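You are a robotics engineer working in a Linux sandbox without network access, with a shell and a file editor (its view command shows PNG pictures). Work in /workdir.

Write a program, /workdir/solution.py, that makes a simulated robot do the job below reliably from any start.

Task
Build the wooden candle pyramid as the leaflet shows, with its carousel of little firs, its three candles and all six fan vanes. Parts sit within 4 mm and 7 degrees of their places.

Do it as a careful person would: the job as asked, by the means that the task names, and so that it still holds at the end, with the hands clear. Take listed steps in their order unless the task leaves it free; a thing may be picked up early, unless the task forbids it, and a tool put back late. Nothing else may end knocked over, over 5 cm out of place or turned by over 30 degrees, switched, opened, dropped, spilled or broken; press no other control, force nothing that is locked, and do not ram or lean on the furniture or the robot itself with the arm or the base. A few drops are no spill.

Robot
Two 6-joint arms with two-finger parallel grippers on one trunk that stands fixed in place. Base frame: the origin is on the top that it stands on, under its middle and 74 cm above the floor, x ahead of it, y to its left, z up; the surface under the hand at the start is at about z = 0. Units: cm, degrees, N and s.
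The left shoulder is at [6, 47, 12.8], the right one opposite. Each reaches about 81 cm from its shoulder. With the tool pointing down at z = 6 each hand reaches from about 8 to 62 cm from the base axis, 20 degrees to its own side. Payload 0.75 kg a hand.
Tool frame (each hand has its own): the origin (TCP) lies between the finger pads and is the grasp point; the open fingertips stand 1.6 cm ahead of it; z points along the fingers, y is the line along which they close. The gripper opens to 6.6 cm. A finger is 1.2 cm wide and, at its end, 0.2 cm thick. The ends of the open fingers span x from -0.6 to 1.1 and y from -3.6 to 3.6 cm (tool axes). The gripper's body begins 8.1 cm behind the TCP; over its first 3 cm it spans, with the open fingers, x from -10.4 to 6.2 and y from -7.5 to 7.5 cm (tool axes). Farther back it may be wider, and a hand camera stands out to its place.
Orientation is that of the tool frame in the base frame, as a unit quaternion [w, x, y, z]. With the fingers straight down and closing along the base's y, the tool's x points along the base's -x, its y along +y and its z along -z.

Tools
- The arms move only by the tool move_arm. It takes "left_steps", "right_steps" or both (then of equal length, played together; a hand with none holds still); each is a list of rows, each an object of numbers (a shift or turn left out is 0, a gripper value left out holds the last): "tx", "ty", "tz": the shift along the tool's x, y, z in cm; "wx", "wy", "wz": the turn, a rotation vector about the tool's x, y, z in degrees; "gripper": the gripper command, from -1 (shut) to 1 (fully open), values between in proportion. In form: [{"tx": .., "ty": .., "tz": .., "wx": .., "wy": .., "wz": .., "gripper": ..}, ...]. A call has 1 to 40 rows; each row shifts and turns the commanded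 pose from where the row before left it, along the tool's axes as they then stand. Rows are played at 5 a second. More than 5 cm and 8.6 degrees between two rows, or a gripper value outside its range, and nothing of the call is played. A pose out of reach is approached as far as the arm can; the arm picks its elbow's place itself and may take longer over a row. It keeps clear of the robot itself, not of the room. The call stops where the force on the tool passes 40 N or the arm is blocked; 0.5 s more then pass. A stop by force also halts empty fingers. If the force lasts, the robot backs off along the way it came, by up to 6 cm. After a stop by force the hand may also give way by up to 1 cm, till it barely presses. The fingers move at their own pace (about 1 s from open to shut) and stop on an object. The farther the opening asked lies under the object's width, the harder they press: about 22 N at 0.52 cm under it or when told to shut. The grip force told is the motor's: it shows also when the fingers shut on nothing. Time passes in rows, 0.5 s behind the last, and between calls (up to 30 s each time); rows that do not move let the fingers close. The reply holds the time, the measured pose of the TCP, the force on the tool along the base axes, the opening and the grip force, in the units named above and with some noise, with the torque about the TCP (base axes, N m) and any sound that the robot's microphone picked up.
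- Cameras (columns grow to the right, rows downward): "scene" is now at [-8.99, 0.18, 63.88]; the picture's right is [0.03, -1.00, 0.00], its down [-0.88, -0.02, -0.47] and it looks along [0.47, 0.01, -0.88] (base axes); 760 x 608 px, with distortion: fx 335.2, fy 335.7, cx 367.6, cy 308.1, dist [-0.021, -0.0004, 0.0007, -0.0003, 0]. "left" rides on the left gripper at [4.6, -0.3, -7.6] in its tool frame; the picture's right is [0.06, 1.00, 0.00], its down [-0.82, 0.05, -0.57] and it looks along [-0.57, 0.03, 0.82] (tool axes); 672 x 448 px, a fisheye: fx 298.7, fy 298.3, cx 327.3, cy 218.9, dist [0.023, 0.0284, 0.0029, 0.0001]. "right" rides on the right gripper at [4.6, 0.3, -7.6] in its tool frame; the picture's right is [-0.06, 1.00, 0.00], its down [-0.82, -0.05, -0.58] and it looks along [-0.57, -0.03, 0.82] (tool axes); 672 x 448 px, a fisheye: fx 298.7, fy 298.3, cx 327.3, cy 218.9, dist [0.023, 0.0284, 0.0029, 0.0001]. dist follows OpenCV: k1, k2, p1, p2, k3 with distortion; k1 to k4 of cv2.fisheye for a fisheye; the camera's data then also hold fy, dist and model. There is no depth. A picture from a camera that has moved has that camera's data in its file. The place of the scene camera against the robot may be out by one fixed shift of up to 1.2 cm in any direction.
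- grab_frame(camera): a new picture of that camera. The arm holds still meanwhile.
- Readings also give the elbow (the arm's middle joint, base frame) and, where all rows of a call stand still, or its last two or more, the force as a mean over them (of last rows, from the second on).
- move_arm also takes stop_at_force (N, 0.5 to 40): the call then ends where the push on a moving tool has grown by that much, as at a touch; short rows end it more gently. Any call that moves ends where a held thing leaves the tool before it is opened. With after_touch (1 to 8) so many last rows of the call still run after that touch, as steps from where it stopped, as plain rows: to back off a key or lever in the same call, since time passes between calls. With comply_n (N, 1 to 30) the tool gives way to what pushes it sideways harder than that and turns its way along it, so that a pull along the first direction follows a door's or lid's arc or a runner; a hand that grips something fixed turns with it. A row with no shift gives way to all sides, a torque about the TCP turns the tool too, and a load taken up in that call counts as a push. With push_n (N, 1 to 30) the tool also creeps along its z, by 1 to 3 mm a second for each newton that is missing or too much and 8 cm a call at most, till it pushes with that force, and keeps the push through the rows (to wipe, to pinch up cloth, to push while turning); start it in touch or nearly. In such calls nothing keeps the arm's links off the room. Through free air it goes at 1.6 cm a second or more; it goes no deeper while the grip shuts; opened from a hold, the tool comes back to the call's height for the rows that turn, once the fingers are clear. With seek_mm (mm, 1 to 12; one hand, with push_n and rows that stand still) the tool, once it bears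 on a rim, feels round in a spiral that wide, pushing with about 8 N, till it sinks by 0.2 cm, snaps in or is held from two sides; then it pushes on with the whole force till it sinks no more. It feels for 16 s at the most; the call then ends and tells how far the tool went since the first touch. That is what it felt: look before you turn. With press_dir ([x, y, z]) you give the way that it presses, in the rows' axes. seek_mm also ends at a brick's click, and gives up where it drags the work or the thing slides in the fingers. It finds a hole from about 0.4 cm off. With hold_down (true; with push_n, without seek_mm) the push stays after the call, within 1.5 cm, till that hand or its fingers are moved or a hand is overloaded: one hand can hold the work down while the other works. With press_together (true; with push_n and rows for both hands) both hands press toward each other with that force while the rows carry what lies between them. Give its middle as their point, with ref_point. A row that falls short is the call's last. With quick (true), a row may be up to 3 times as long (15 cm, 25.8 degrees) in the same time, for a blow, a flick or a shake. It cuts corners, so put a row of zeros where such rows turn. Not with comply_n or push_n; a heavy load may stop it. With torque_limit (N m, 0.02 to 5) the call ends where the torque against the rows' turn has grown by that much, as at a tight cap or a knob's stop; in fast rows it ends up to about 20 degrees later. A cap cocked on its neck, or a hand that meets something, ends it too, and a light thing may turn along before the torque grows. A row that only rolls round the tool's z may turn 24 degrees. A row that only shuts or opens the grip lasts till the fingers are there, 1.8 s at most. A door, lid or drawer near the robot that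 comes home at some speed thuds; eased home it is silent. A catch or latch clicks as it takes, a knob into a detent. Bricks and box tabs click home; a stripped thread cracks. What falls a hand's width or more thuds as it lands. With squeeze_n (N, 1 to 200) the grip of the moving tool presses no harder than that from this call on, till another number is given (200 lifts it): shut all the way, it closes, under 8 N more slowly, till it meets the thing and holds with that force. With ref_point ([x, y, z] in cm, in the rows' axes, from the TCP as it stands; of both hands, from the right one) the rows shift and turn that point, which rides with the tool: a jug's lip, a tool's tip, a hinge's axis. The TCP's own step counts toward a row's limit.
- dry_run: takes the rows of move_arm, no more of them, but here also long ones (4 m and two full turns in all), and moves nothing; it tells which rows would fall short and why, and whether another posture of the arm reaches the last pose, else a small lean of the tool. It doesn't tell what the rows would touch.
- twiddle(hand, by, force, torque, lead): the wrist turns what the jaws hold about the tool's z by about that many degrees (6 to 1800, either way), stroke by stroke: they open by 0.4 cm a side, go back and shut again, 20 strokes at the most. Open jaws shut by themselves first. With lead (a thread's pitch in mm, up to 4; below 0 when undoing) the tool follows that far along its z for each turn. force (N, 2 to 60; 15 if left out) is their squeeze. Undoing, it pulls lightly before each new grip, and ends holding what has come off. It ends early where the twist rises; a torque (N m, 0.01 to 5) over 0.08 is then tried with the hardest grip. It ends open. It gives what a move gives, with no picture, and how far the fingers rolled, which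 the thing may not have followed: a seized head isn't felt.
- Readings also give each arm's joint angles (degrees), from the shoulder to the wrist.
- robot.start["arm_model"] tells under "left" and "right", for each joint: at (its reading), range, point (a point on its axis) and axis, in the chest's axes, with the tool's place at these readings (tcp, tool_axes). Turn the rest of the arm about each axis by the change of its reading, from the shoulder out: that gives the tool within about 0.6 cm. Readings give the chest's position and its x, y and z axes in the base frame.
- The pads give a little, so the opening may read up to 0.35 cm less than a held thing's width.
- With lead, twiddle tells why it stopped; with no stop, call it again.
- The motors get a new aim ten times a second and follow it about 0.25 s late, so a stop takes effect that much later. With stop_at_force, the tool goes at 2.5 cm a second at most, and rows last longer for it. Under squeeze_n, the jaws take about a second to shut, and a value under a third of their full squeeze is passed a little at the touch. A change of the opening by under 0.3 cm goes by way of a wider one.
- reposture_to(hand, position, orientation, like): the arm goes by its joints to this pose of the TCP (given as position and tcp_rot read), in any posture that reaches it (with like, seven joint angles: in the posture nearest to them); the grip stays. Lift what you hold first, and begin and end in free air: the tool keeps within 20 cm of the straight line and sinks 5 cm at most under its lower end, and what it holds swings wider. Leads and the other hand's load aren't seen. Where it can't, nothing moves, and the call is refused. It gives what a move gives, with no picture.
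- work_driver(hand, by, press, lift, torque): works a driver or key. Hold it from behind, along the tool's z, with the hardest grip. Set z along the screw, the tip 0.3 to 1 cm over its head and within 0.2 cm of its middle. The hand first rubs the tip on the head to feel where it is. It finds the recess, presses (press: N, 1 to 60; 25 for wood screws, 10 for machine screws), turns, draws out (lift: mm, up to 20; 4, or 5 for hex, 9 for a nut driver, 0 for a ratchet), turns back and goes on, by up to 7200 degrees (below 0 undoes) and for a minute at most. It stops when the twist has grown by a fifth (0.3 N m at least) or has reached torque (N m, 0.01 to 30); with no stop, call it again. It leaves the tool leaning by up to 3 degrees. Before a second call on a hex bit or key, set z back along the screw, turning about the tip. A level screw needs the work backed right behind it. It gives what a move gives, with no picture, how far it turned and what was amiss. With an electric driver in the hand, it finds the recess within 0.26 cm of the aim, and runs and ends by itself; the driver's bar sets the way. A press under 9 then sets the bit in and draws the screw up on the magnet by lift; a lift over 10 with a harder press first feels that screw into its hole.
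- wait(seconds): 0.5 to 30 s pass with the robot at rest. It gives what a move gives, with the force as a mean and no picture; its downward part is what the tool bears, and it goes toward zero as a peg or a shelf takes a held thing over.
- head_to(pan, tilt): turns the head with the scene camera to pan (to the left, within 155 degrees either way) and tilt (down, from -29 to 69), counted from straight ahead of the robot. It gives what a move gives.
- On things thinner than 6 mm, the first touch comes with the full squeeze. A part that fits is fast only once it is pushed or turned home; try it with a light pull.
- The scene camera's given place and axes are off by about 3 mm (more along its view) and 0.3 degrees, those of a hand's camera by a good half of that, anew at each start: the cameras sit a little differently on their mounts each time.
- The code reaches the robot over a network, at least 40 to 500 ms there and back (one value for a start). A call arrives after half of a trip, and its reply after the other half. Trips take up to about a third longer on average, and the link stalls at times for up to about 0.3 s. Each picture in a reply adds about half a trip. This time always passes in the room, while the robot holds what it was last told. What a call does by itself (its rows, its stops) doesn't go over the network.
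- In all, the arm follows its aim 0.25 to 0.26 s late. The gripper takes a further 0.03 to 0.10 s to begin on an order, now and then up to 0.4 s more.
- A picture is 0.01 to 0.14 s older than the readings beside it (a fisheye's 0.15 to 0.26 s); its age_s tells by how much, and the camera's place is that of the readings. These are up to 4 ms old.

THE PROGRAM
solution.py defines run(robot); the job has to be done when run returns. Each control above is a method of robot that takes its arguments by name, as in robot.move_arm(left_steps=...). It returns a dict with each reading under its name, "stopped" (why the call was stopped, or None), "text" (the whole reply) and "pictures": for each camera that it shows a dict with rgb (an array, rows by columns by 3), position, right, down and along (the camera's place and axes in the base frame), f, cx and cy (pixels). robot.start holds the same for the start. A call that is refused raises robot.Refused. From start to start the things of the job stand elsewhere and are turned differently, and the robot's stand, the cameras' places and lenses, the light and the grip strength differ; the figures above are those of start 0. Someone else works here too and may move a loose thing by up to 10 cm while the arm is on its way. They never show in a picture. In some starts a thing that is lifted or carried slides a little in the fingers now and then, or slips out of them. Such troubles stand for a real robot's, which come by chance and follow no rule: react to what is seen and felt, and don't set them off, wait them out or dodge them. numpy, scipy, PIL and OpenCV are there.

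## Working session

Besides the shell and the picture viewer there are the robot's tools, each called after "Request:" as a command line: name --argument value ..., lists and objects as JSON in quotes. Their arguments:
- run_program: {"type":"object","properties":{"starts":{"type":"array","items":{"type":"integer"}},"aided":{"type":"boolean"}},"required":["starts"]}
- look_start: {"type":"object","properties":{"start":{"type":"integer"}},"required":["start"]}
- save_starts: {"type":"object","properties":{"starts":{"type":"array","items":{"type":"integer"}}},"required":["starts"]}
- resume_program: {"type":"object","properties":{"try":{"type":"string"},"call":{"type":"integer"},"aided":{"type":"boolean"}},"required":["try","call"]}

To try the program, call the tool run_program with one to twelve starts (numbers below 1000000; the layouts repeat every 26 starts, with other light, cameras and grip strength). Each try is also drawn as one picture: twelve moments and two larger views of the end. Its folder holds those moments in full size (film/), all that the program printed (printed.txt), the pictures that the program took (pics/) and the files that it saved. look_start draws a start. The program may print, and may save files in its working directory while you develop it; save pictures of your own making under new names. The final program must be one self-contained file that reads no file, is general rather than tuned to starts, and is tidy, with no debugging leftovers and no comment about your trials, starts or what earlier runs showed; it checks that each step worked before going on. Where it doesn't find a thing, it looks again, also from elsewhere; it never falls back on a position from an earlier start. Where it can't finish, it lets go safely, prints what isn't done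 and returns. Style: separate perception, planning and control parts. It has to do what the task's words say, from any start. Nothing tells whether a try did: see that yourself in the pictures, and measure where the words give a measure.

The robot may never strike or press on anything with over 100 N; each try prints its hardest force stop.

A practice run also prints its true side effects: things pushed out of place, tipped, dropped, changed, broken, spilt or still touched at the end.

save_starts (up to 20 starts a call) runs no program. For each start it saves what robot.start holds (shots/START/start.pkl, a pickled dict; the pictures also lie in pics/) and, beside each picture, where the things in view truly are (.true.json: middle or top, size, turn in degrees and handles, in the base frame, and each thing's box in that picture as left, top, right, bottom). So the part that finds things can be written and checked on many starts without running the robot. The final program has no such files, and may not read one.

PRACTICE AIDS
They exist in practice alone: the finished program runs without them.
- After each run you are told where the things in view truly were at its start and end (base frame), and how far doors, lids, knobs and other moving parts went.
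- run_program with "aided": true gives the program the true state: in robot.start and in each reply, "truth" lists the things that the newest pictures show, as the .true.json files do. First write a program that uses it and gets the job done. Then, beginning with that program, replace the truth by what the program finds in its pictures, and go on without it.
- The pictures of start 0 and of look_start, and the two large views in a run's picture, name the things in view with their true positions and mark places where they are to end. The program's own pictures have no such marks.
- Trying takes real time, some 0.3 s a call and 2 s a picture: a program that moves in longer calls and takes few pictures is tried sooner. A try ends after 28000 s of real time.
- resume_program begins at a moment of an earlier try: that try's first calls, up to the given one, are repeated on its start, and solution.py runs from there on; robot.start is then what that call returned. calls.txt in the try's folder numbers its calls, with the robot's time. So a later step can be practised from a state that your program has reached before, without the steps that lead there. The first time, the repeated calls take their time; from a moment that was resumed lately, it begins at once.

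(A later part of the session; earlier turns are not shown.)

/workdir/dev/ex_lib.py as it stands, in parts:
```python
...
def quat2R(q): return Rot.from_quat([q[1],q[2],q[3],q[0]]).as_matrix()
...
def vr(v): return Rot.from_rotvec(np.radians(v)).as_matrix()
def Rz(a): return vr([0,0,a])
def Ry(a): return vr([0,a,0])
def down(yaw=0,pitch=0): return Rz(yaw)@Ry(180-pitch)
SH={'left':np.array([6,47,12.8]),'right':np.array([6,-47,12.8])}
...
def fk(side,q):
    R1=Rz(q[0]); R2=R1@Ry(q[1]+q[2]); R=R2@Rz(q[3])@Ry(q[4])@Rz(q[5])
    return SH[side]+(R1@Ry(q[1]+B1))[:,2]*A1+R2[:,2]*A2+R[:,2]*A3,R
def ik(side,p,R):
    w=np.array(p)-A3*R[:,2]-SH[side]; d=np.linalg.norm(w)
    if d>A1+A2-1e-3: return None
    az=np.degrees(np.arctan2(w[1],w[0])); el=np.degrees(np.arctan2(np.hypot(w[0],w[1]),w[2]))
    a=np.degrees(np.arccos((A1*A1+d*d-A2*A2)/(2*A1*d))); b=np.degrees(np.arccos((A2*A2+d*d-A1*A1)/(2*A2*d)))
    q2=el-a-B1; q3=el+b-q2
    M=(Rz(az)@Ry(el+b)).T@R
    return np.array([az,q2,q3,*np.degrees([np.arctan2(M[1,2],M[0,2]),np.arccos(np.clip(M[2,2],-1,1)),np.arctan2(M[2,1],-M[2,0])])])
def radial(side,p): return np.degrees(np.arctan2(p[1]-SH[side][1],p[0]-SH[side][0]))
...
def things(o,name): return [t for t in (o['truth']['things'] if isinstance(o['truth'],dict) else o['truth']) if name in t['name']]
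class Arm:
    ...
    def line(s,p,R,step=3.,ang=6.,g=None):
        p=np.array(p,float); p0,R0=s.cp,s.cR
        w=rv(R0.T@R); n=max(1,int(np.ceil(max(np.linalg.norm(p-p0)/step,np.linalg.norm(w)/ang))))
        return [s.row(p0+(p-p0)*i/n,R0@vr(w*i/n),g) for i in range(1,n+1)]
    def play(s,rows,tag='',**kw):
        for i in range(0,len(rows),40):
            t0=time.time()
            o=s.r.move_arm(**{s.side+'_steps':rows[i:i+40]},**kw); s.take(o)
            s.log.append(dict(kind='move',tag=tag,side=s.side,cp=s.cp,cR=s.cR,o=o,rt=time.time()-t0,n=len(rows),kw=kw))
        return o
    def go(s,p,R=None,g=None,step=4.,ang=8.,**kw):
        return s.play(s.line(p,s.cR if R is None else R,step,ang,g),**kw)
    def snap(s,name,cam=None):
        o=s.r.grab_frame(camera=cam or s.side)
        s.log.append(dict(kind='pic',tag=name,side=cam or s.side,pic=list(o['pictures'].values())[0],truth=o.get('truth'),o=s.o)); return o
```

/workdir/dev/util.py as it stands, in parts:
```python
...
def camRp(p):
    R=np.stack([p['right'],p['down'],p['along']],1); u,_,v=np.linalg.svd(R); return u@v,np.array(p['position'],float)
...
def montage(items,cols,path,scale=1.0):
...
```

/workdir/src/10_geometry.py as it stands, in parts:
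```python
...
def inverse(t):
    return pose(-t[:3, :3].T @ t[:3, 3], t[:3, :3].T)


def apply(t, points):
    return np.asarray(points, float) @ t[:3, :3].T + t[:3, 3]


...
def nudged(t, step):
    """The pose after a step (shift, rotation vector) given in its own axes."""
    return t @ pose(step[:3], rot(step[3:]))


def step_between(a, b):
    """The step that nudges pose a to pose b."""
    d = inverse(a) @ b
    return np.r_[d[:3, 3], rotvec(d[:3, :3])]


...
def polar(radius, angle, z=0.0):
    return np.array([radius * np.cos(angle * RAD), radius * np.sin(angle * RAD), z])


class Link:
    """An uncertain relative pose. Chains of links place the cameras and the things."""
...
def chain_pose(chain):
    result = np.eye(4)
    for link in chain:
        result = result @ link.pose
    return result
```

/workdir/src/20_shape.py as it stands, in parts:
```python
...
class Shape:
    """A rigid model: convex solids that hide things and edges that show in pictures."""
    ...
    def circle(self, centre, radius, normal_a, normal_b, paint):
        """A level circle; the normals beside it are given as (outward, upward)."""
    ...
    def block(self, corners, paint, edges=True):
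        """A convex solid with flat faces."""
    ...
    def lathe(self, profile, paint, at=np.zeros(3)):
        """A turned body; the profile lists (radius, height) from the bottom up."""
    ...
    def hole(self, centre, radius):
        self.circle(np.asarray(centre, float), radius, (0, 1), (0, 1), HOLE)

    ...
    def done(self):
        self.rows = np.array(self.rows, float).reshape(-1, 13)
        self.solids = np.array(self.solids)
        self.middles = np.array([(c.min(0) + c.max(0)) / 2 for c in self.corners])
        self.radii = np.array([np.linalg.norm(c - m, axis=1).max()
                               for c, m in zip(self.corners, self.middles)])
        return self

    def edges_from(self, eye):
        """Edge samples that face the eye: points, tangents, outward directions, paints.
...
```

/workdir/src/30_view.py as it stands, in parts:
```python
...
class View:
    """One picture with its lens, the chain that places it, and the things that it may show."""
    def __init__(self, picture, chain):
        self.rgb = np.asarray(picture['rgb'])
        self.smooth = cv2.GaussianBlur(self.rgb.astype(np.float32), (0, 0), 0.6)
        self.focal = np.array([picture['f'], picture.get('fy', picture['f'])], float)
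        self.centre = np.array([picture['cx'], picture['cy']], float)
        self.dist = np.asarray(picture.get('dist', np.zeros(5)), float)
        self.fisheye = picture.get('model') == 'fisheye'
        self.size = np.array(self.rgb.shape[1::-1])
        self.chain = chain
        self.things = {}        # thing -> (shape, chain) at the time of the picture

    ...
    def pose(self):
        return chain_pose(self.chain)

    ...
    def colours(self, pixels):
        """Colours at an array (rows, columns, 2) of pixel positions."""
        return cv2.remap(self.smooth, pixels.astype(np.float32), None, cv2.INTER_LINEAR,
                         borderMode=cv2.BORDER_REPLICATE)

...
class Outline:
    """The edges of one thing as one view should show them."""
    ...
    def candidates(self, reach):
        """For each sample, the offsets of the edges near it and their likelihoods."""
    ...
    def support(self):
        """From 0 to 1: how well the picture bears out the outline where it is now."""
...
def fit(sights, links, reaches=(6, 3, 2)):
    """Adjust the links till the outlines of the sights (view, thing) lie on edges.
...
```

```bash
cd /workdir && cat > src/00_head.py <<'EOF'
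"""Builds the wooden candle pyramid with two arms, in the order of its leaflet."""

from itertools import combinations, product

import cv2
import numpy as np
from scipy.linalg import block_diag
from scipy.ndimage import maximum_filter1d
from scipy.spatial import ConvexHull
from scipy.spatial.transform import Rotation
EOF
cat > src/15_paint.py <<'EOF'
# ======================================================================================
# Perception 0: materials
# ======================================================================================

HOLE, WALNUT, BRASS, BEECH, GREEN, NAVY, RED, WHITE, BLACK = range(9)

# Ranges of log(red / green), log(blue / green) and log(brightness), relative to white.
PAINTS = np.array([
    [(-9, 9), (-9, 9), (-9, -1.0)],
    [(0.17, 0.55), (-0.45, -0.05), (-2.6, -0.5)],
    [(0.03, 0.35), (-1.60, -0.30), (-2.4, 0.4)],
    [(0.06, 0.35), (-0.60, -0.15), (-1.5, 0.4)],
    [(-0.80, -0.18), (-0.60, -0.10), (-2.8, -0.7)],
    [(-0.15, 0.12), (0.28, 0.80), (-2.6, -0.9)],
    [(0.45, 2.00), (-0.20, 0.25), (-2.4, -0.2)],
    [(-0.07, 0.09), (-0.17, 0.06), (-1.0, 0.5)],
    [(-0.13, 0.10), (-0.10, 0.20), (-4.0, -1.2)],
])


def colour_features(colours):
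    """The three features of PAINTS for colours that are relative to white."""
    logs = np.log(colours + 0.04)
    return np.stack([logs[..., 0] - logs[..., 1], logs[..., 2] - logs[..., 1],
                     np.log(colours.mean(-1) + 0.04)], axis=-1)


def paint_match(colours, paints):
    """From 0 to 1: how well colours (relative to white) suit these materials."""
    features, limits = colour_features(colours), PAINTS[paints]
    excess = np.maximum(np.maximum(limits[..., 0] - features, features - limits[..., 1]), 0)
    return np.exp(-0.5 * ((excess / (0.04, 0.05, 0.2)) ** 2).sum(-1))


def white_of(rgb):
    """The colour that white things have in a picture."""
    pixels = rgb[::4, ::4].reshape(-1, 3).astype(np.float32)
    dimmest = pixels.min(1)
    bright = np.median(pixels[dimmest >= np.percentile(dimmest, 94)], axis=0)
    tint = np.log((pixels + 1) / (pixels[:, 1:2] + 1))
    neutral = ((pixels.max(1) < 250) & (dimmest > 0.6 * bright.min())
               & (np.abs(tint - (0.05, 0, -0.12)) < (0.12, 1, 0.11)).all(1))
    cast = np.median(tint[neutral], axis=0) if neutral.sum() > 150 else np.array([0.05, 0, -0.12])
    return (max(bright[1], 165) * np.exp(cast)).astype(np.float32)
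EOF
sed -i 's/^        self.chain = chain\n        self.things/XX/' src/30_view.py
python3 - <<'EOF'
import re
s=open('/workdir/src/30_view.py').read()
s=s.replace("        self.focal = np.array(","        self.white = white_of(self.rgb)\n        self.focal = np.array(")
s+='''

def slide_search(sights, reach):
    """The shift in the picture, of up to reach px, that lays these outlines best on edges."""
    outlines = [Outline(*sight) for sight in sights]
    view = sights[0][0]
    pixels, normals, paints = (np.concatenate([getattr(o, name)[~o.crease] for o in outlines])
                               for name in ('pixels', 'normals', 'paints'))
    if len(pixels) < 8:
        return np.zeros(2), 0.0
    few = slice(None, None, len(pixels) // 150 + 1)
    pixels, normals, paints = pixels[few, None], normals[few, None], paints[few, None]

    def scores(shifts, gap):
        inner = view.colours(pixels + shifts - gap * normals)
        outer = view.colours(pixels + shifts + gap * normals)
        relative = np.linalg.norm(outer - inner, axis=2) / ((inner + outer).mean(2) / 2 + 40)
        edge = relative ** 2 / (relative ** 2 + 0.12 ** 2)
        own = paint_match(inner / view.white, paints)
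        other = paint_match(outer / view.white, paints)
        fits = np.where(paints == HOLE, (outer - inner).sum(2) > 0, own * (1 - 0.3 * other))
        return (edge * (0.15 + 0.85 * fits)).mean(0)

    best = np.zeros(2)
    for span, pitch in ((reach, max(2.0, reach / 12)), (max(2.0, reach / 12), 1.0)):
        steps = np.arange(-np.ceil(span / pitch), np.ceil(span / pitch) + 1) * pitch
        shifts = best + np.array(list(product(steps, steps)))
        score = scores(shifts, max(1.3, 0.8 * pitch))
        best = shifts[np.argmax(score * (1 - 0.1 * (shifts ** 2).sum(1) / reach ** 2))]
    return best, float(score.max())


def capture(sights, links, reach):
    """Bring outlines that are up to reach px off near enough to their edges for a fit."""
    shift, score = slide_search(sights, reach)
    if score > 0:
        outlines = [Outline(*sight) for sight in sights]
        jacobian = np.vstack([o.jacobian(links) for o in outlines])
        wanted = np.concatenate([o.normals @ shift for o in outlines])
        weight = 10 / len(wanted)
        prior = block_diag(*[link.info for link in links])
        step = np.linalg.solve(prior + weight * jacobian.T @ jacobian, weight * jacobian.T @ wanted)
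        for link, own in zip(links, step.reshape(-1, 6)):
            link.pose = nudged(link.pose, own)
    return score
'''
open('/workdir/src/30_view.py','w').write(s)
EOF
cat > dev/load.py <<'EOF'
import glob, sys, pickle, json, time
sys.path.insert(0,'/workdir/dev')
for _f in sorted(glob.glob('/workdir/src/*.py')):
    exec(compile(open(_f).read(),_f,'exec'),globals())
from util import montage, camRp, quat2R
np.set_printoptions(precision=2,suppress=True,linewidth=170)
def campose(p):
    R,t=camRp(p); return pose(t,R)
def overlay(view,things=None,scale=2,crop=None,gamma=.75,flip=True,pad=25):
    im=(255*(view.rgb/255.)**gamma).astype(np.uint8)
    O=[Outline(view,t) for t in (things or view.things) if len(view.things[t][0].rows)]
    x0=y0=0
    if crop:
        px=np.vstack([o.pixels for o in O]+[np.zeros((0,2))]) if crop is True else Outline(view,crop).pixels
        if len(px):
            x0,y0=np.maximum(px.min(0)-pad,0).astype(int); x1,y1=(px.max(0)+pad).astype(int); im=im[y0:y1,x0:x1]
    if scale>20: scale=min(scale/im.shape[1],.75*scale/im.shape[0])
    im=cv2.resize(im,None,fx=scale,fy=scale,interpolation=cv2.INTER_CUBIC)
    for o in O:
        for p,c in zip(o.pixels,o.crease):
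            u=((p-(x0,y0)+.5)*scale-.5)*16
            cv2.circle(im,(int(u[0]),int(u[1])),int(16*min(1.3,.4*scale)),(0,255,255) if c else (255,0,255),-1,cv2.LINE_AA,4)
    return im[::-1,::-1] if flip and view.fisheye else im
EOF
cat > dev/pshapes.py <<'EOF'
from load import *
class T:
    halo=0.05
    def __init__(s,name): s.name=name
    def __repr__(s): return s.name
def base(p):
    s=Shape(); s.block([polar(p['R'],a,z) for a in range(0,360,60) for z in (0,p['h'])],WALNUT)
    s.lathe([(p['br'],p['h']),(p['br'],p['bt'])],BRASS); s.hole((0,0,p['bt']),p['bi'])
    for a in (0,120,240):
        s.lathe([(p['co'],p['h']),(p['co'],p['ct'])],BRASS,polar(p['cr'],a)); s.hole(polar(p['cr'],a,p['ct']),p['ci'])
        s.hole(polar(p['pr'],a+60,p['h']),p['pi'])
    return s.done()
P={'base':dict(R=10.8,h=2.0,br=1.1,bt=3.4,bi=.43,co=1.2,ct=3.6,cr=8.0,ci=.75,pr=6.8,pi=.38)}
def shape_jac(o,build,p,keys):
    from scipy.spatial import cKDTree
    place=chain_pose(o.chain); eye=apply(inverse(place),o.view.pose[:3,3]); loc=apply(inverse(place),o.points); J=[]
    for k in keys:
        pts=build[k].edges_from(eye)[0]; d,i=cKDTree(pts).query(loc)
        dv=(pts[i]-loc)/.002; j=((dv@place[:3,:3].T)*o.slopes).sum(1); j[np.abs(j)>12*np.linalg.norm(o.slopes,axis=1)]=0; J.append(j)
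    return np.array(J).T
def shapefit(sights,links,fn,p,keys,is_target,reaches=(4,3,2,2),sig=.3):
    p0=dict(p)
    for reach in reaches:
        sh=fn(p); build={k:fn({**p,k:p[k]+.002}) for k in keys}
        for v,t in sights:
            if is_target(t): v.things[t]=(sh,v.things[t][1])
        O=[o for o in (Outline(*s) for s in sights) if len(o)]
        off,lik=map(np.vstack,zip(*[o.candidates(reach) for o in O]))
        J=np.vstack([np.c_[o.jacobian(links),shape_jac(o,build,p,keys) if is_target(o.thing) else np.zeros((len(o),len(keys)))] for o in O])
        prior=block_diag(*[l.info for l in links],np.eye(len(keys))/sig**2)
        strain=np.r_[np.concatenate([step_between(l.mean,l.pose) for l in links]+[[]]),[p[k]-p0[k] for k in keys]]; step=np.zeros(len(strain))
        for w in np.geomspace(.6*reach,max(.2*reach,.6),6):
            votes=lik*np.exp(-.5*((off-(J@step)[:,None])/w)**2); tot=votes.sum(1)+1e-9
            W=J.T*(tot/(tot+.15)/.5); info=prior+W@J
            step=np.linalg.solve(info,W@((votes*off).sum(1)/tot)-prior@strain)
        for l,own in zip(links,step[:6*len(links)].reshape(-1,6)): l.pose=nudged(l.pose,own)
        for k,d in zip(keys,step[6*len(links):]): p[k]+=d
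    sd=np.sqrt(np.diag(np.linalg.inv(info)))[6*len(links):]
    print(', '.join(f'{k}={p[k]:.3f}'+(f'(±{s:.2f})' if s>.015 else '') for k,s in zip(keys,sd)))
    sh=fn(p)
    for v,t in sights:
        if is_target(t): v.things[t]=(sh,v.things[t][1])
EOF
cat > dev/t1.py <<'EOF'
from pshapes import *
log=pickle.load(open('/workdir/runs/006_start0/log.pkl','rb'))
tr=log[0]['o']['truth']; tr=tr['things'] if isinstance(tr,dict) else tr
b=tr[0]; B=T('base'); bl=Link(pose([*b['centre'][:2],0],rot([0,0,b['yaw']-90])))
sh=base(P['base']); V=[]
for e in log:
    if e['kind']=='pic':
        l=Link(campose(e['pic']),[.7,.7,.7,4,4,4]); v=View(e['pic'],[l]); v.things[B]=(sh,[bl]); t0=time.time()
        sc=capture([(v,B)],[l],40); t1=time.time(); fit([(v,B)],[l],(8,5,3,2)); V.append(v)
        print(e['side'],e['tag'],'%.2f %.2f'%(sc,Outline(v,B).support()),step_between(l.mean,l.pose),'%.2f %.2f'%(t1-t0,time.time()-t1))
shapefit([(v,B) for v in V],[v.chain[0] for v in V],base,P['base'],[k for k in P['base'] if k!='R'],lambda t:True,(6,4,3,2,2))
print(np.array([Outline(v,B).support() for v in V]))
montage([(i,overlay(V[i],crop=True,scale=560)) for i in (0,1,2,6,18,20)],3,'/tmp/a.png')
EOF
cd dev && python3 t1.py
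```

```text
scene scene 0.73 0.73 [ 0.35 -0.08 -0.28 -0.4   0.28 -0.1 ] 0.02 0.02
left b0 0.40 0.61 [-0.25  0.31 -0.63  0.76  1.29 -3.38] 0.02 0.02
left b1 0.47 0.57 [-0.46 -0.02 -0.61 -2.07  3.05 -2.29] 0.02 0.02
left b2 0.47 0.58 [ 0.02 -0.11 -0.62 -1.79  0.6  -2.82] 0.02 0.02
left b3 0.40 0.58 [ 0.19  0.25 -0.56  1.15  1.06 -3.12] 0.02 0.02
left b4 0.40 0.59 [-0.23  0.41 -0.56 -0.79  1.17 -3.4 ] 0.02 0.02
left b5 0.43 0.46 [-0.08  0.26 -0.52 -1.64  2.81 -1.89] 0.02 0.03
left b6 0.43 0.52 [-0.13  0.27 -0.46 -1.55  1.12 -2.84] 0.02 0.02
left b7 0.42 0.47 [-0.45  0.75 -0.15 -1.11  2.78 -2.47] 0.02 0.02
left b8 0.41 0.55 [-0.19  0.21 -0.59 -0.52  0.81 -3.74] 0.02 0.02
left b9 0.45 0.61 [-0.12 -0.21 -0.5  -1.95  0.85 -2.98] 0.02 0.02
left b10 0.38 0.52 [-0.19  0.35 -0.44 -1.76  2.03 -2.89] 0.02 0.02
left b11 0.43 0.48 [-0.15  0.18 -0.5  -1.81  2.61 -1.7 ] 0.02 0.02
left b12 0.45 0.53 [-0.08  0.33 -0.56 -1.78  2.42 -1.96] 0.02 0.02
left b13 0.43 0.52 [ 0.01  0.12 -0.6  -1.68  2.68 -2.16] 0.02 0.02
left b14 0.42 0.56 [-0.28  0.24 -0.47 -1.16  1.08 -3.16] 0.02 0.02
left b15 0.32 0.56 [-0.24  0.45 -0.5  -0.33  1.66 -3.97] 0.02 0.02
left h5 0.28 0.49 [-0.24  0.32 -0.44 -1.03  1.56 -3.65] 0.03 0.02
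left h9 0.32 0.49 [-0.2   0.28 -0.42 -1.02  1.54 -3.66] 0.03 0.02
left h15 0.30 0.47 [-0.19  0.29 -0.43 -1.02  1.57 -3.68] 0.03 0.02
left h17 0.32 0.47 [-0.18  0.3  -0.42 -1.06  1.55 -3.66] 0.03 0.02
left h21 0.32 0.48 [-0.23  0.31 -0.41 -1.01  1.65 -3.68] 0.03 0.02
right b0 0.35 0.55 [-0.54  0.45 -1.21  3.97  1.32  3.2 ] 0.02 0.02
right b1 0.37 0.53 [ 0.3   0.14 -0.96 -1.79  2.7   4.26] 0.02 0.02
right b2 0.33 0.54 [-0.15  0.57 -1.01  4.47 -0.54  3.6 ] 0.02 0.02
right b3 0.31 0.31 [ 2.4  -1.7  -1.19 -2.15 -0.42 -0.04] 0.02 0.02
right b4 0.35 0.56 [-0.37  0.22 -0.94  3.45  1.65  3.56] 0.02 0.02
right b5 0.32 0.47 [-0.65  0.68 -1.11  1.55  2.95  5.72] 0.02 0.02
right b6 0.37 0.52 [-0.51  0.18 -0.83 -0.24  3.63  5.15] 0.02 0.02
right b7 0.34 0.52 [ 0.14  0.08 -0.64 -2.77  1.35  5.04] 0.03 0.02
right b8 0.42 0.51 [-0.07 -0.49 -0.82 -3.1   2.98  4.76] 0.02 0.02
right b9 0.36 0.49 [ 0.31 -0.75 -1.28 -3.69  1.99  4.64] 0.02 0.02
h=1.921, br=1.094, bt=3.311, bi=0.397, co=1.175, ct=3.494, cr=8.313, ci=0.722, pr=6.610, pi=0.392
[0.8  0.79 0.75 0.74 0.75 0.75 0.63 0.72 0.65 0.72 0.79 0.7  0.64 0.67 0.67 0.74 0.71 0.64 0.66 0.64 0.66 0.66 0.7  0.68 0.69 0.44 0.71 0.63 0.67 0.68 0.66 0.69]
```

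View /tmp/a.png

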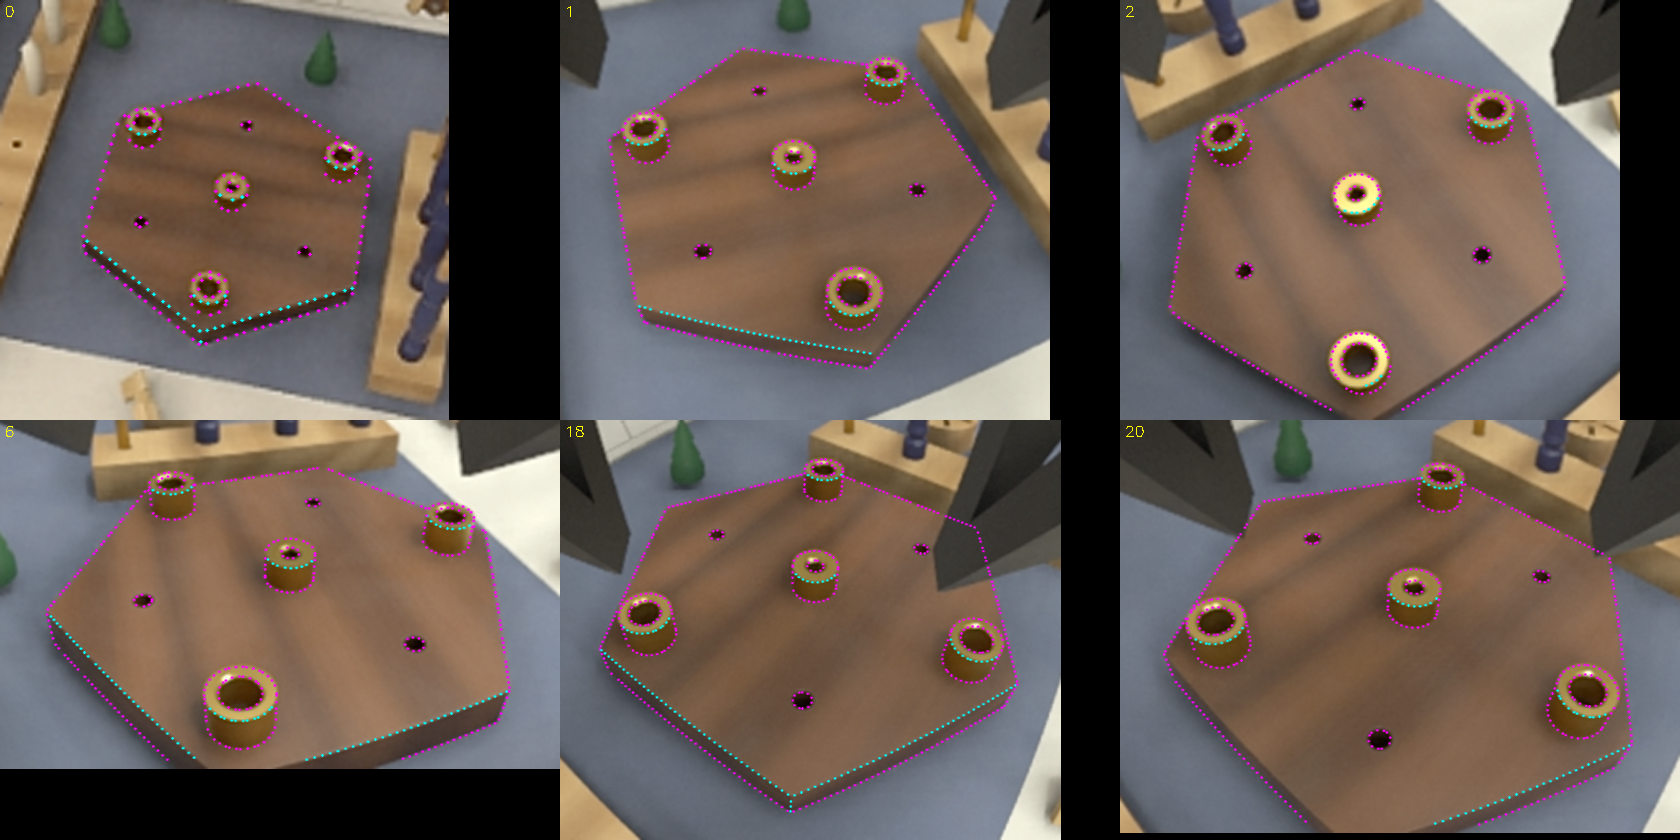

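```bash
cd /workdir/dev && sed -i "s/^P={'base'.*/P={'base':dict(R=10.8,z0=.07,h=2.0,br=1.1,bt=3.4,bi=.40,co=1.18,ct=3.58,cr=8.31,ci=.72,pr=6.61,pi=.39)}/; s/for z in (0,p\['h'\])/for z in (p['z0'],p['h'])/" pshapes.py && cat > t2.py <<'EOF'
from pshapes import *
import ex_lib as E
from scipy.optimize import least_squares
D={}; B=T('base'); VV=[]
for s in (0,2,4):
    log=pickle.load(open(f'/workdir/runs/006_start{s}/log.pkl','rb'))
    tr=log[0]['o']['truth']; tr=tr['things'] if isinstance(tr,dict) else tr
    b=tr[0]; bl=Link(pose([*b['centre'][:2],0],rot([0,0,b['yaw']-90])))
    sh=base(P['base']); last={}
    for e in log:
        if e['kind']=='move': last[e['side']]=e
        if e['kind']=='pic' and e['side']!='scene':
            sd=e['side']; l=Link(campose(e['pic']),[1,1,1,5,5,5]); v=View(e['pic'],[l]); v.things[B]=(sh,[bl])
            best=None
            for rz in (-4,0,4):
                l.pose=nudged(l.mean,np.array([0,0,0,0,0,rz])); capture([(v,B)],[l],45); fit([(v,B)],[l],(8,5,3,2)); sp=Outline(v,B).support()
                if best is None or sp>best[0]: best=(sp,l.pose)
            l.pose=best[1]
            if best[0]>.5:
                VV.append(v)
                q=E.ik(sd,e['o'][sd+'_position'],quat2R(e['o'][sd+'_tcp_rot']))
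                D.setdefault((s,sd),[]).append([q,v,E.ik(sd,last[sd]['cp'],last[sd]['cR'])-q,campose(e['pic'])])
shapefit([(v,B) for v in VV],[v.chain[0] for v in VV],base,P['base'],[k for k in P['base'] if k not in('R','h')],lambda t:True,(3,2,2))
for L in D.values():
    for d in L: d[1]=d[1].pose
pickle.dump(D,open('/tmp/D.pkl','wb'))
EOF
python3 t2.py; cat > t3.py <<'EOF'
from load import *
import ex_lib as E
from scipy.optimize import least_squares
D=pickle.load(open('/tmp/D.pkl','rb'))
M={'left':pose([4.66,-.29,-7.62],rot([-28.05,-26.5,83.7])),'right':pose([4.66,.29,-7.62],rot([-26.83,-28.47,90.25]))}
def grav(sd,q):
    R1=E.Rz(q[0]); R2=R1@E.Ry(q[1]+q[2]); R4=R2@E.Rz(q[3]); R=R4@E.Ry(q[4])@E.Rz(q[5])
    sh=E.SH[sd]; el=sh+(R1@E.Ry(q[1]+E.B1))[:,2]*E.A1; wr=el+R2[:,2]*30
    ms=[(0.8,sh+.68*(el-sh)),(0.8+.4,el+.5*(wr-el)),(.85,wr+R@[-1.7,0,9.5])]
    ax=[Z,R1[:,1],R1[:,1],R2[:,2],R4[:,1],R[:,2]]; pt=[sh,sh,el,wr,wr,wr]; first=[0,0,1,2,2,2]
    return np.array([sum(np.cross(c-p,[0,0,-9.81*m])@a for m,c in ms[f:])/100 for a,p,f in zip(ax,pt,first)])
def model(sd,d,x,use):
    q=d[0]+x[0:6]*('o' in use)+x[6:12]*grav(sd,d[0])*('g' in use)+x[12:18]*np.tanh(grav(sd,d[0])/.03)*('b' in use)+x[30:36]*d[2]*('h' in use)
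    p,R=E.fk(sd,q)
    W=pose(p)@pose(x[24:27]*(1,1,'w' in use),rot(x[27:30]*('w' in use,'w' in use,1)))@pose(-p)
    return W@pose(p,R)@pose(x[18:21],rot(x[21:24]))@M[sd]
for k,L in D.items():
  for use in ['','w','o','og','ogb','ogbh','ogbhw']:
    def res(x): return np.r_[np.concatenate([step_between(model(k[1],d,x,use)@pose([0,0,22]),d[1]@pose([0,0,22]))*[1,1,1,.3,.3,.3] for d in L]),x*.01]
    r=least_squares(res,np.zeros(36)); f=r.fun[:-36].reshape(-1,6)/[1,1,1,.3,.3,.3]
    print(k,len(L),use.ljust(5),np.sqrt((f**2).mean(0)),end=' ')
    if use=='': print('tool',r.x[18:24],end='')
    if use=='og': print('o',r.x[:6],'g',r.x[6:12],'tool',r.x[18:24],end='')
    print()
EOF
python3 t3.py
```

```text
z0=0.093, br=1.094, bt=3.400, bi=0.408, co=1.176, ct=3.581, cr=8.314, ci=0.719, pr=6.611, pi=0.389
(0, 'left') 21       [0.12 0.23 0.12 0.94 0.58 0.77] tool [ 0.25  0.27 -0.65  0.99 -1.23 -1.74]
(0, 'left') 21 w     [0.11 0.12 0.04 0.29 0.27 0.3 ] 
(0, 'left') 21 o     [0.03 0.03 0.03 0.14 0.09 0.07] 
(0, 'left') 21 og    [0.02 0.03 0.03 0.14 0.09 0.07] o [ 0.48  0.04  0.12 -1.43 -0.51 -1.49] g [ 0.   -0.01 -0.14  0.19  0.2   0.33] tool [ 0.07  0.13 -0.14 -0.16 -0.41 -1.49]
(0, 'left') 21 ogb   [0.02 0.03 0.03 0.13 0.08 0.06] 
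(0, 'left') 21 ogbh  [0.02 0.03 0.03 0.13 0.07 0.07] 
(0, 'left') 21 ogbhw [0.02 0.02 0.02 0.09 0.08 0.07] 
(0, 'right') 10       [0.31 0.46 0.15 1.81 1.11 0.47] tool [ 0.15 -0.38 -0.73 -2.59 -0.58  9.58]
(0, 'right') 10 w     [0.06 0.16 0.12 0.29 0.24 0.43] 
(0, 'right') 10 o     [0.03 0.02 0.02 0.16 0.09 0.06] 
(0, 'right') 10 og    [0.03 0.02 0.02 0.15 0.08 0.05] o [-1.24 -0.25  1.39  4.95 -0.94  0.55] g [ 0.   -0.01 -0.37  0.22 -0.3  -1.1 ] tool [ 0.01 -0.17 -0.17 -0.07 -0.25  0.55]
(0, 'right') 10 ogb   [0.03 0.02 0.02 0.15 0.08 0.04] 
(0, 'right') 10 ogbh  [0.02 0.02 0.02 0.15 0.09 0.03] 
(0, 'right') 10 ogbhw [0.02 0.02 0.01 0.15 0.09 0.02] 
(2, 'left') 21       [0.27 0.26 0.19 1.49 0.95 0.91] tool [-0.26 -0.37  0.21 -1.77  1.22 -1.94]
(2, 'left') 21 w     [0.2  0.15 0.11 0.42 0.61 0.49] 
(2, 'left') 21 o     [0.04 0.13 0.09 0.33 0.27 0.27] 
(2, 'left') 21 og    [0.05 0.13 0.08 0.3  0.26 0.26] o [ 0.27  0.59 -2.88  1.92  1.77 -0.28] g [-0.   -0.    0.47 -0.48 -0.39 -5.93] tool [ 0.13  0.01 -0.17 -0.16  0.15 -0.28]
(2, 'left') 21 ogb   [0.05 0.13 0.08 0.31 0.24 0.25] 
(2, 'left') 21 ogbh  [0.05 0.11 0.07 0.24 0.19 0.22] 
(2, 'left') 21 ogbhw [0.06 0.09 0.07 0.19 0.18 0.25] 
(2, 'right') 10       [0.19 0.11 0.1  0.71 0.74 0.78] tool [-0.28 -0.1   0.32  0.72  1.29 -0.62]
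(2, 'right') 10 w     [0.2  0.07 0.1  0.16 0.25 0.32] 
(2, 'right') 10 o     [0.15 0.06 0.1  0.14 0.23 0.29] 
(2, 'right') 10 og    [0.14 0.05 0.1  0.1  0.21 0.26] o [ 0.21 -0.89  7.97  0.17 -0.34 -0.26] g [ 0.    0.01 -1.39 -0.64  5.35 -5.02] tool [ 0.03 -0.31 -0.21 -0.22 -0.26 -0.26]
(2, 'right') 10 ogb   [0.13 0.06 0.1  0.12 0.21 0.27] 
(2, 'right') 10 ogbh  [0.07 0.06 0.07 0.13 0.1  0.22] 
(2, 'right') 10 ogbhw [0.08 0.04 0.07 0.12 0.1  0.22] 
(4, 'left') 21       [0.46 0.45 0.27 1.18 1.13 1.29] tool [ 0.53 -0.31 -0.67 -2.9  -2.4  -2.44]
(4, 'left') 21 w     [0.39 0.38 0.08 0.49 0.91 0.42] 
(4, 'left') 21 o     [0.03 0.04 0.02 0.14 0.1  0.07] 
(4, 'left') 21 og    [0.02 0.04 0.02 0.12 0.08 0.08] o [-0.43  0.09  0.88  2.36 -2.7  -0.36] g [-0.    0.01 -0.2   0.25 -0.25 -0.09] tool [ 0.22  0.07 -0.35 -0.41 -0.17 -0.36]
(4, 'left') 21 ogb   [0.02 0.03 0.02 0.12 0.08 0.09] 
(4, 'left') 21 ogbh  [0.02 0.03 0.01 0.1  0.07 0.08] 
(4, 'left') 21 ogbhw [0.02 0.03 0.01 0.08 0.07 0.08] 
(4, 'right') 10       [0.13 0.11 0.06 0.37 0.82 0.66] tool [ 0.31 -0.07 -0.48 -0.61 -1.68  2.05]
(4, 'right') 10 w     [0.07 0.09 0.02 0.25 0.37 0.16] 
(4, 'right') 10 o     [0.03 0.02 0.01 0.11 0.07 0.08] 
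(4, 'right') 10 og    [0.03 0.02 0.01 0.1  0.06 0.07] o [ 0.13 -0.1  -1.64  0.69 -1.66  1.03] g [ 0.    0.02  0.35 -0.29 -0.82  0.42] tool [-0.07 -0.06 -0.17 -0.36  0.    1.03]
(4, 'right') 10 ogb   [0.02 0.02 0.01 0.11 0.05 0.08] 
(4, 'right') 10 ogbh  [0.02 0.02 0.01 0.1  0.06 0.07] 
(4, 'right') 10 ogbhw [0.02 0.02 0.01 0.08 0.05 0.07] 
```

```bash
cd /workdir && cat > dev/ex4.py <<'EOF'
def run(robot):
    log=[dict(kind='start',o=robot.start)]
    L=Arm(robot,'left',log); R=Arm(robot,'right',log); o=robot.start
    c=np.array(things(o,'base')[0]['centre']); out=open('out.txt','w')
    def goto(A,p,Rm,hi,name):
        q=ik(A.side,p,Rm)
        if q is None or reach(A.side,p,Rm)>58.5 or q[4]<15 or abs(q[3])>80 or abs(q[5])>160:
            print(name,'skip',q,file=out); return False
        keep=A.cp,A.cR; rows=[]
        if hi:
            rows=A.line([*A.cp[:2],max(hi,A.cp[2])],A.cR)+A.line([*p[:2],max(hi,p[2])],Rm,4,8)
        rows+=A.line(p,Rm,4,8)
        t=robot.dry_run(**{A.side+'_steps':rows[:40]})
        print(name,{k:v for k,v in t.items() if k!='truth'},file=out)
        if 'would fall short' in t['text']:
            A.cp,A.cR=keep; return False
        A.play(rows+[{}]); return True
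    def view(A,name,c,dyaw,pitch,dist,hi=0,roll=0):
        Rm=down(radial(A.side,c)+dyaw,pitch)@vr([roll,0,0])
        p=np.array(c)-Rm@(np.array([4.6,0,-7.6])+np.array([-.3,0,.954])*dist)
        if goto(A,p,Rm,hi,name): A.snap(name)
    try:
        R.go([25,-35,26],down(30)); L.go([25,45,26],down())
        robot.head_to(pan=12,tilt=58); L.snap('scene','scene')
        for A in (R,L):
            for k,(dy,pt,rl) in enumerate([(0,30,0),(50,20,-10),(-50,20,10),(0,5,0),(-25,35,-15),(25,35,15)]):
                view(A,'b%d'%k,c,dy,pt,34,0,rl)
            sg=1 if A is L else -1
            goto(A,np.array([45,30*sg,36]),down(-20*sg,65),0,'wall')
            for g in (1,.4,-.2,-.7,-1):
                A.play([{'gripper':g}]*4); A.snap('g%.1f'%g)
            A.play([{'gripper':1}]*4)
            goto(A,np.array([25,35*sg,26]),down(-30*sg,0),0,'home')
        # the right gripper seen by the left camera
        goto(L,np.array([28,12,33]),down(-70,60),0,'see')
        for k,yaw in enumerate([0,90,135]):
            if goto(R,np.array([32,-16,24]),down(yaw,0),0,'show'):
                o2=L.snap('body%d'%k); log[-1]['o']=R.o
        R.play([{'gripper':-1}]*5); L.snap('body3'); log[-1]['o']=R.o
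        R.play([{'gripper':1}]*4)
        goto(R,np.array([25,-35,26]),down(30,0),0,'home')
        h=np.array(things(o,'hub')[0]['centre'])
        if h[1]>5:
            view(L,'hub0',h,0,-15,17,22); view(L,'hub1',h,0,10,15); view(L,'hub2',h,-60,35,15);  view(L,'hub3',h,-30,0,15)
            f=[t['centre'] for t in things(o,'fir')]; f=min(f,key=lambda c:c[1])
            view(L,'firs0',f,0,10,15,14); view(L,'firs1',f,-25,45,14)
        k=np.array(min([t['centre'] for t in things(o,'candle')]))
        view(L,'cand0',k,0,0,18,14); view(L,'cand1',k,30,45,14); view(L,'cand2',k,-30,35,16,14)
        for i,t in enumerate(things(o,'vane')[:2]+[t for t in things(o,'fir') if t['tilt']>20][:1]):
            v=np.array(t['centre'])-vr([0,0,t['yaw']])[:,0]*2*('vane' in t['name'])
            if t['tilt']<10: v=v+[11*(h[1]>5),0,0]
            for j,(dy,pt) in enumerate([(0,-15),(50,20),(-40,15),(90,25)]):
                view(L,t['name'].split()[1]+'%d_%d'%(i,j),v,dy,pt,14,12*(j==0))
            view(L,'back',v,0,0,22)
        goto(L,np.array([25,40,26]),down(-20,0),20,'home')
        for nm in ['disc','yoke']:
            c=things(o,nm)[0]['centre']
            view(R,nm+'0',c,0,-12,18,16); view(R,nm+'1',c,0,35,14); view(R,nm+'2',c,-35,20,14)
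        c=np.array(things(o,'pillar')[1]['centre'])
        view(R,'pillar0',c,15,45,22,20); view(R,'pillar1',c+[0,0,-3],25,55,16);  view(R,'pillar2',c,-20,35,25)
    finally:
        out.close(); pickle.dump(log,open('log.pkl','wb'))
EOF
cat dev/ex_lib.py dev/ex4.py > solution.py
```

```text
(no output)
```

Request:
run_program --starts '[23,24]' --aided true

```text
start 23: the program ran to its end; ended at 173 s after 160 calls; force stops 0; side effects: none; picture: runs/007_start23/film.png
truly, at the start (base frame, cm): pyramid base middle [17.9, 7.5, 1.8], turned -84.0 degrees; spindle middle [30.6, -8.3, 9.4], turned -87.0 degrees; carousel disc middle [16.1, -23.2, 1.4], turned 18.0 degrees; three-armed yoke middle [31.8, -22.3, 1.4], turned -103.0 degrees; fan hub middle [34.6, 14.3, 2.4], turned 8.0 degrees; little fir middle [22.1, 44.1, 2.7], turned -159.0 degrees; pillar middle [14.5, -9.0, 7.4], turned -87.0 degrees; pyramid candle middle [35.5, 21.5, 3.9], turned -90.0 degrees; little fir middle [39.0, -1.8, 2.7], turned 127.0 degrees; pillar middle [19.8, -8.7, 7.4], turned -87.0 degrees; pyramid candle middle [40.8, 21.5, 3.9], turned -90.0 degrees; little fir middle [52.1, 30.9, 2.7], turned -158.0 degrees; pillar middle [25.1, -8.5, 7.4], turned -87.0 degrees; pyramid candle middle [46.1, 21.5, 3.9], turned -90.0 degrees; fan vane middle [17.6, 33.3, 2.6], turned 93.0 degrees; fan vane middle [22.9, 33.6, 2.6], turned 93.0 degrees
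truly, at the end (base frame, cm): pyramid base middle [17.9, 7.5, 1.8], turned -84.0 degrees; spindle middle [30.6, -8.3, 9.4], turned -87.0 degrees; carousel disc middle [16.1, -23.2, 1.4], turned 18.0 degrees; three-armed yoke middle [31.8, -22.3, 1.4], turned -103.0 degrees; fan hub middle [34.6, 14.3, 2.4], turned 8.0 degrees; little fir middle [22.1, 44.1, 2.7], turned -159.0 degrees; pillar middle [14.5, -9.0, 7.4], turned -87.0 degrees; pyramid candle middle [35.5, 21.5, 3.9], turned -90.0 degrees; little fir middle [39.0, -1.8, 2.7], turned 127.0 degrees; pillar middle [19.8, -8.7, 7.4], turned -87.0 degrees; pyramid candle middle [40.8, 21.5, 3.9], turned -90.0 degrees; little fir middle [52.1, 30.9, 2.7], turned -158.0 degrees; pillar middle [25.1, -8.5, 7.4], turned -87.0 degrees; pyramid candle middle [46.1, 21.5, 3.9], turned -90.0 degrees; fan vane middle [17.6, 33.3, 2.6], turned 93.0 degrees; fan vane middle [22.9, 33.6, 2.6], turned 93.0 degrees

start 24: the program ran to its end; ended at 191 s after 151 calls; force stops 0; side effects: none; picture: runs/007_start24/film.png
truly, at the start (base frame, cm): pyramid base middle [33.6, 9.5, 1.8], turned -90.0 degrees; spindle middle [38.2, -3.9, 9.4], turned -84.0 degrees; carousel disc middle [16.1, -19.3, 1.4], turned -144.0 degrees; three-armed yoke middle [33.8, -16.7, 1.4], turned 173.0 degrees; fan hub middle [49.7, -2.6, 2.4], turned -92.0 degrees; little fir middle [11.4, 21.9, 0.9], turned -97.0 degrees; pillar middle [22.2, -5.3, 7.4], turned -84.0 degrees; pyramid candle middle [40.1, 27.2, 3.9], turned -89.0 degrees; little fir middle [48.0, 8.0, 2.7], turned -7.0 degrees; pillar middle [27.5, -4.8, 7.4], turned -84.0 degrees; pyramid candle middle [45.4, 27.3, 3.9], turned -89.0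 degrees; little fir middle [18.8, 21.7, 1.0], turned -32.0 degrees; pillar middle [32.7, -4.3, 7.4], turned -84.0 degrees; pyramid candle middle [50.7, 27.4, 3.9], turned -89.0 degrees; fan vane middle [24.5, 40.4, 2.6], turned 90.0 degrees; fan vane middle [7.9, 26.9, 1.2], turned 73.0 degrees
truly, at the end (base frame, cm): pyramid base middle [33.6, 9.5, 1.8], turned -90.0 degrees; spindle middle [38.2, -3.9, 9.4], turned -84.0 degrees; carousel disc middle [16.1, -19.3, 1.4], turned -144.0 degrees; three-armed yoke middle [33.8, -16.7, 1.4], turned 173.0 degrees; fan hub middle [49.7, -2.6, 2.4], turned -92.0 degrees; little fir middle [11.4, 21.9, 0.9], turned -97.0 degrees; pillar middle [22.2, -5.3, 7.4], turned -84.0 degrees; pyramid candle middle [40.1, 27.2, 3.9], turned -89.0 degrees; little fir middle [48.0, 8.0, 2.7], turned -7.0 degrees; pillar middle [27.5, -4.8, 7.4], turned -84.0 degrees; pyramid candle middle [45.4, 27.3, 3.9], turned -89.0 degrees; little fir middle [18.8, 21.7, 1.0], turned -32.0 degrees; pillar middle [32.7, -4.3, 7.4], turned -84.0 degrees; pyramid candle middle [50.7, 27.4, 3.9], turned -89.0 degrees; fan vane middle [24.5, 40.4, 2.6], turned 90.0 degrees; fan vane middle [7.9, 26.9, 1.2], turned 73.0 degrees
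```

```bash
cd /workdir; head -1 runs/007_start23/out.txt; for s in 23 24; do grep -E "short|skip" runs/007_start$s/out.txt | cut -c1-230; done; python3 -c "
import sys; sys.path.insert(0,'dev')
from util import *
log=pickle.load(open('runs/007_start23/log.pkl','rb'))
P={e['side'][0]+e['tag']:e['pic']['rgb'][::-1,::-1] for e in log if e['kind']=='pic'}
print(list(P))
montage([(k,(255*(P[k]/255)**.7).astype(np.uint8)) for k in ['lg-0.2','lg-0.7','lg-1.0','lbody0','lbody1','lbody3','lhub0','lhub2','lcand1'] if k in P],3,'/tmp/a.png',.9)
"
```

```text
b0 {'stopped': None, 'text': 'every row is in reach', 'every row is in reach': '', 'pictures': {}}
b1 skip [ 54.74  42.91  26.32  23.9  113.01 -65.68]
b2 skip [100.62  42.91  26.32 -23.9  113.01  65.68]
yoke1 skip [ 43.75 -12.07 145.64   0.    11.43  -0.  ]
pillar1 skip [  44.6    -5.28  145.73   93.24   39.33 -129.1 ]
b1 skip None
b2 skip None
b3 skip None
disc1 skip [ 69.97 -25.5  156.64   0.    13.87  -0.  ]
yoke1 skip [ 47.46  -2.53 135.18   0.    12.35  -0.  ]
pillar1 skip [  43.22    4.34  133.32   94.31   35.36 -124.92]
['sscene', 'rb0', 'rb3', 'rb4', 'rb5', 'rg1.0', 'rg0.4', 'rg-0.2', 'rg-0.7', 'rg-1.0', 'lb0', 'lb1', 'lb2', 'lb3', 'lb4', 'lb5', 'lg1.0', 'lg0.4', 'lg-0.2', 'lg-0.7', 'lg-1.0', 'lbody0', 'lbody1', 'lbody2', 'lbody3', 'lhub0', 'lhub1', 'lhub2', 'lhub3', 'lfirs0', 'lfirs1', 'lcand0', 'lcand1', 'lcand2', 'lvane0_0', 'lvane0_1', 'lvane0_2', 'lvane0_3', 'lback', 'lvane1_0', 'lvane1_1', 'lvane1_2', 'lvane1_3', 'rdisc0', 'rdisc1', 'rdisc2', 'ryoke0', 'ryoke2', 'rpillar0', 'rpillar2']
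```

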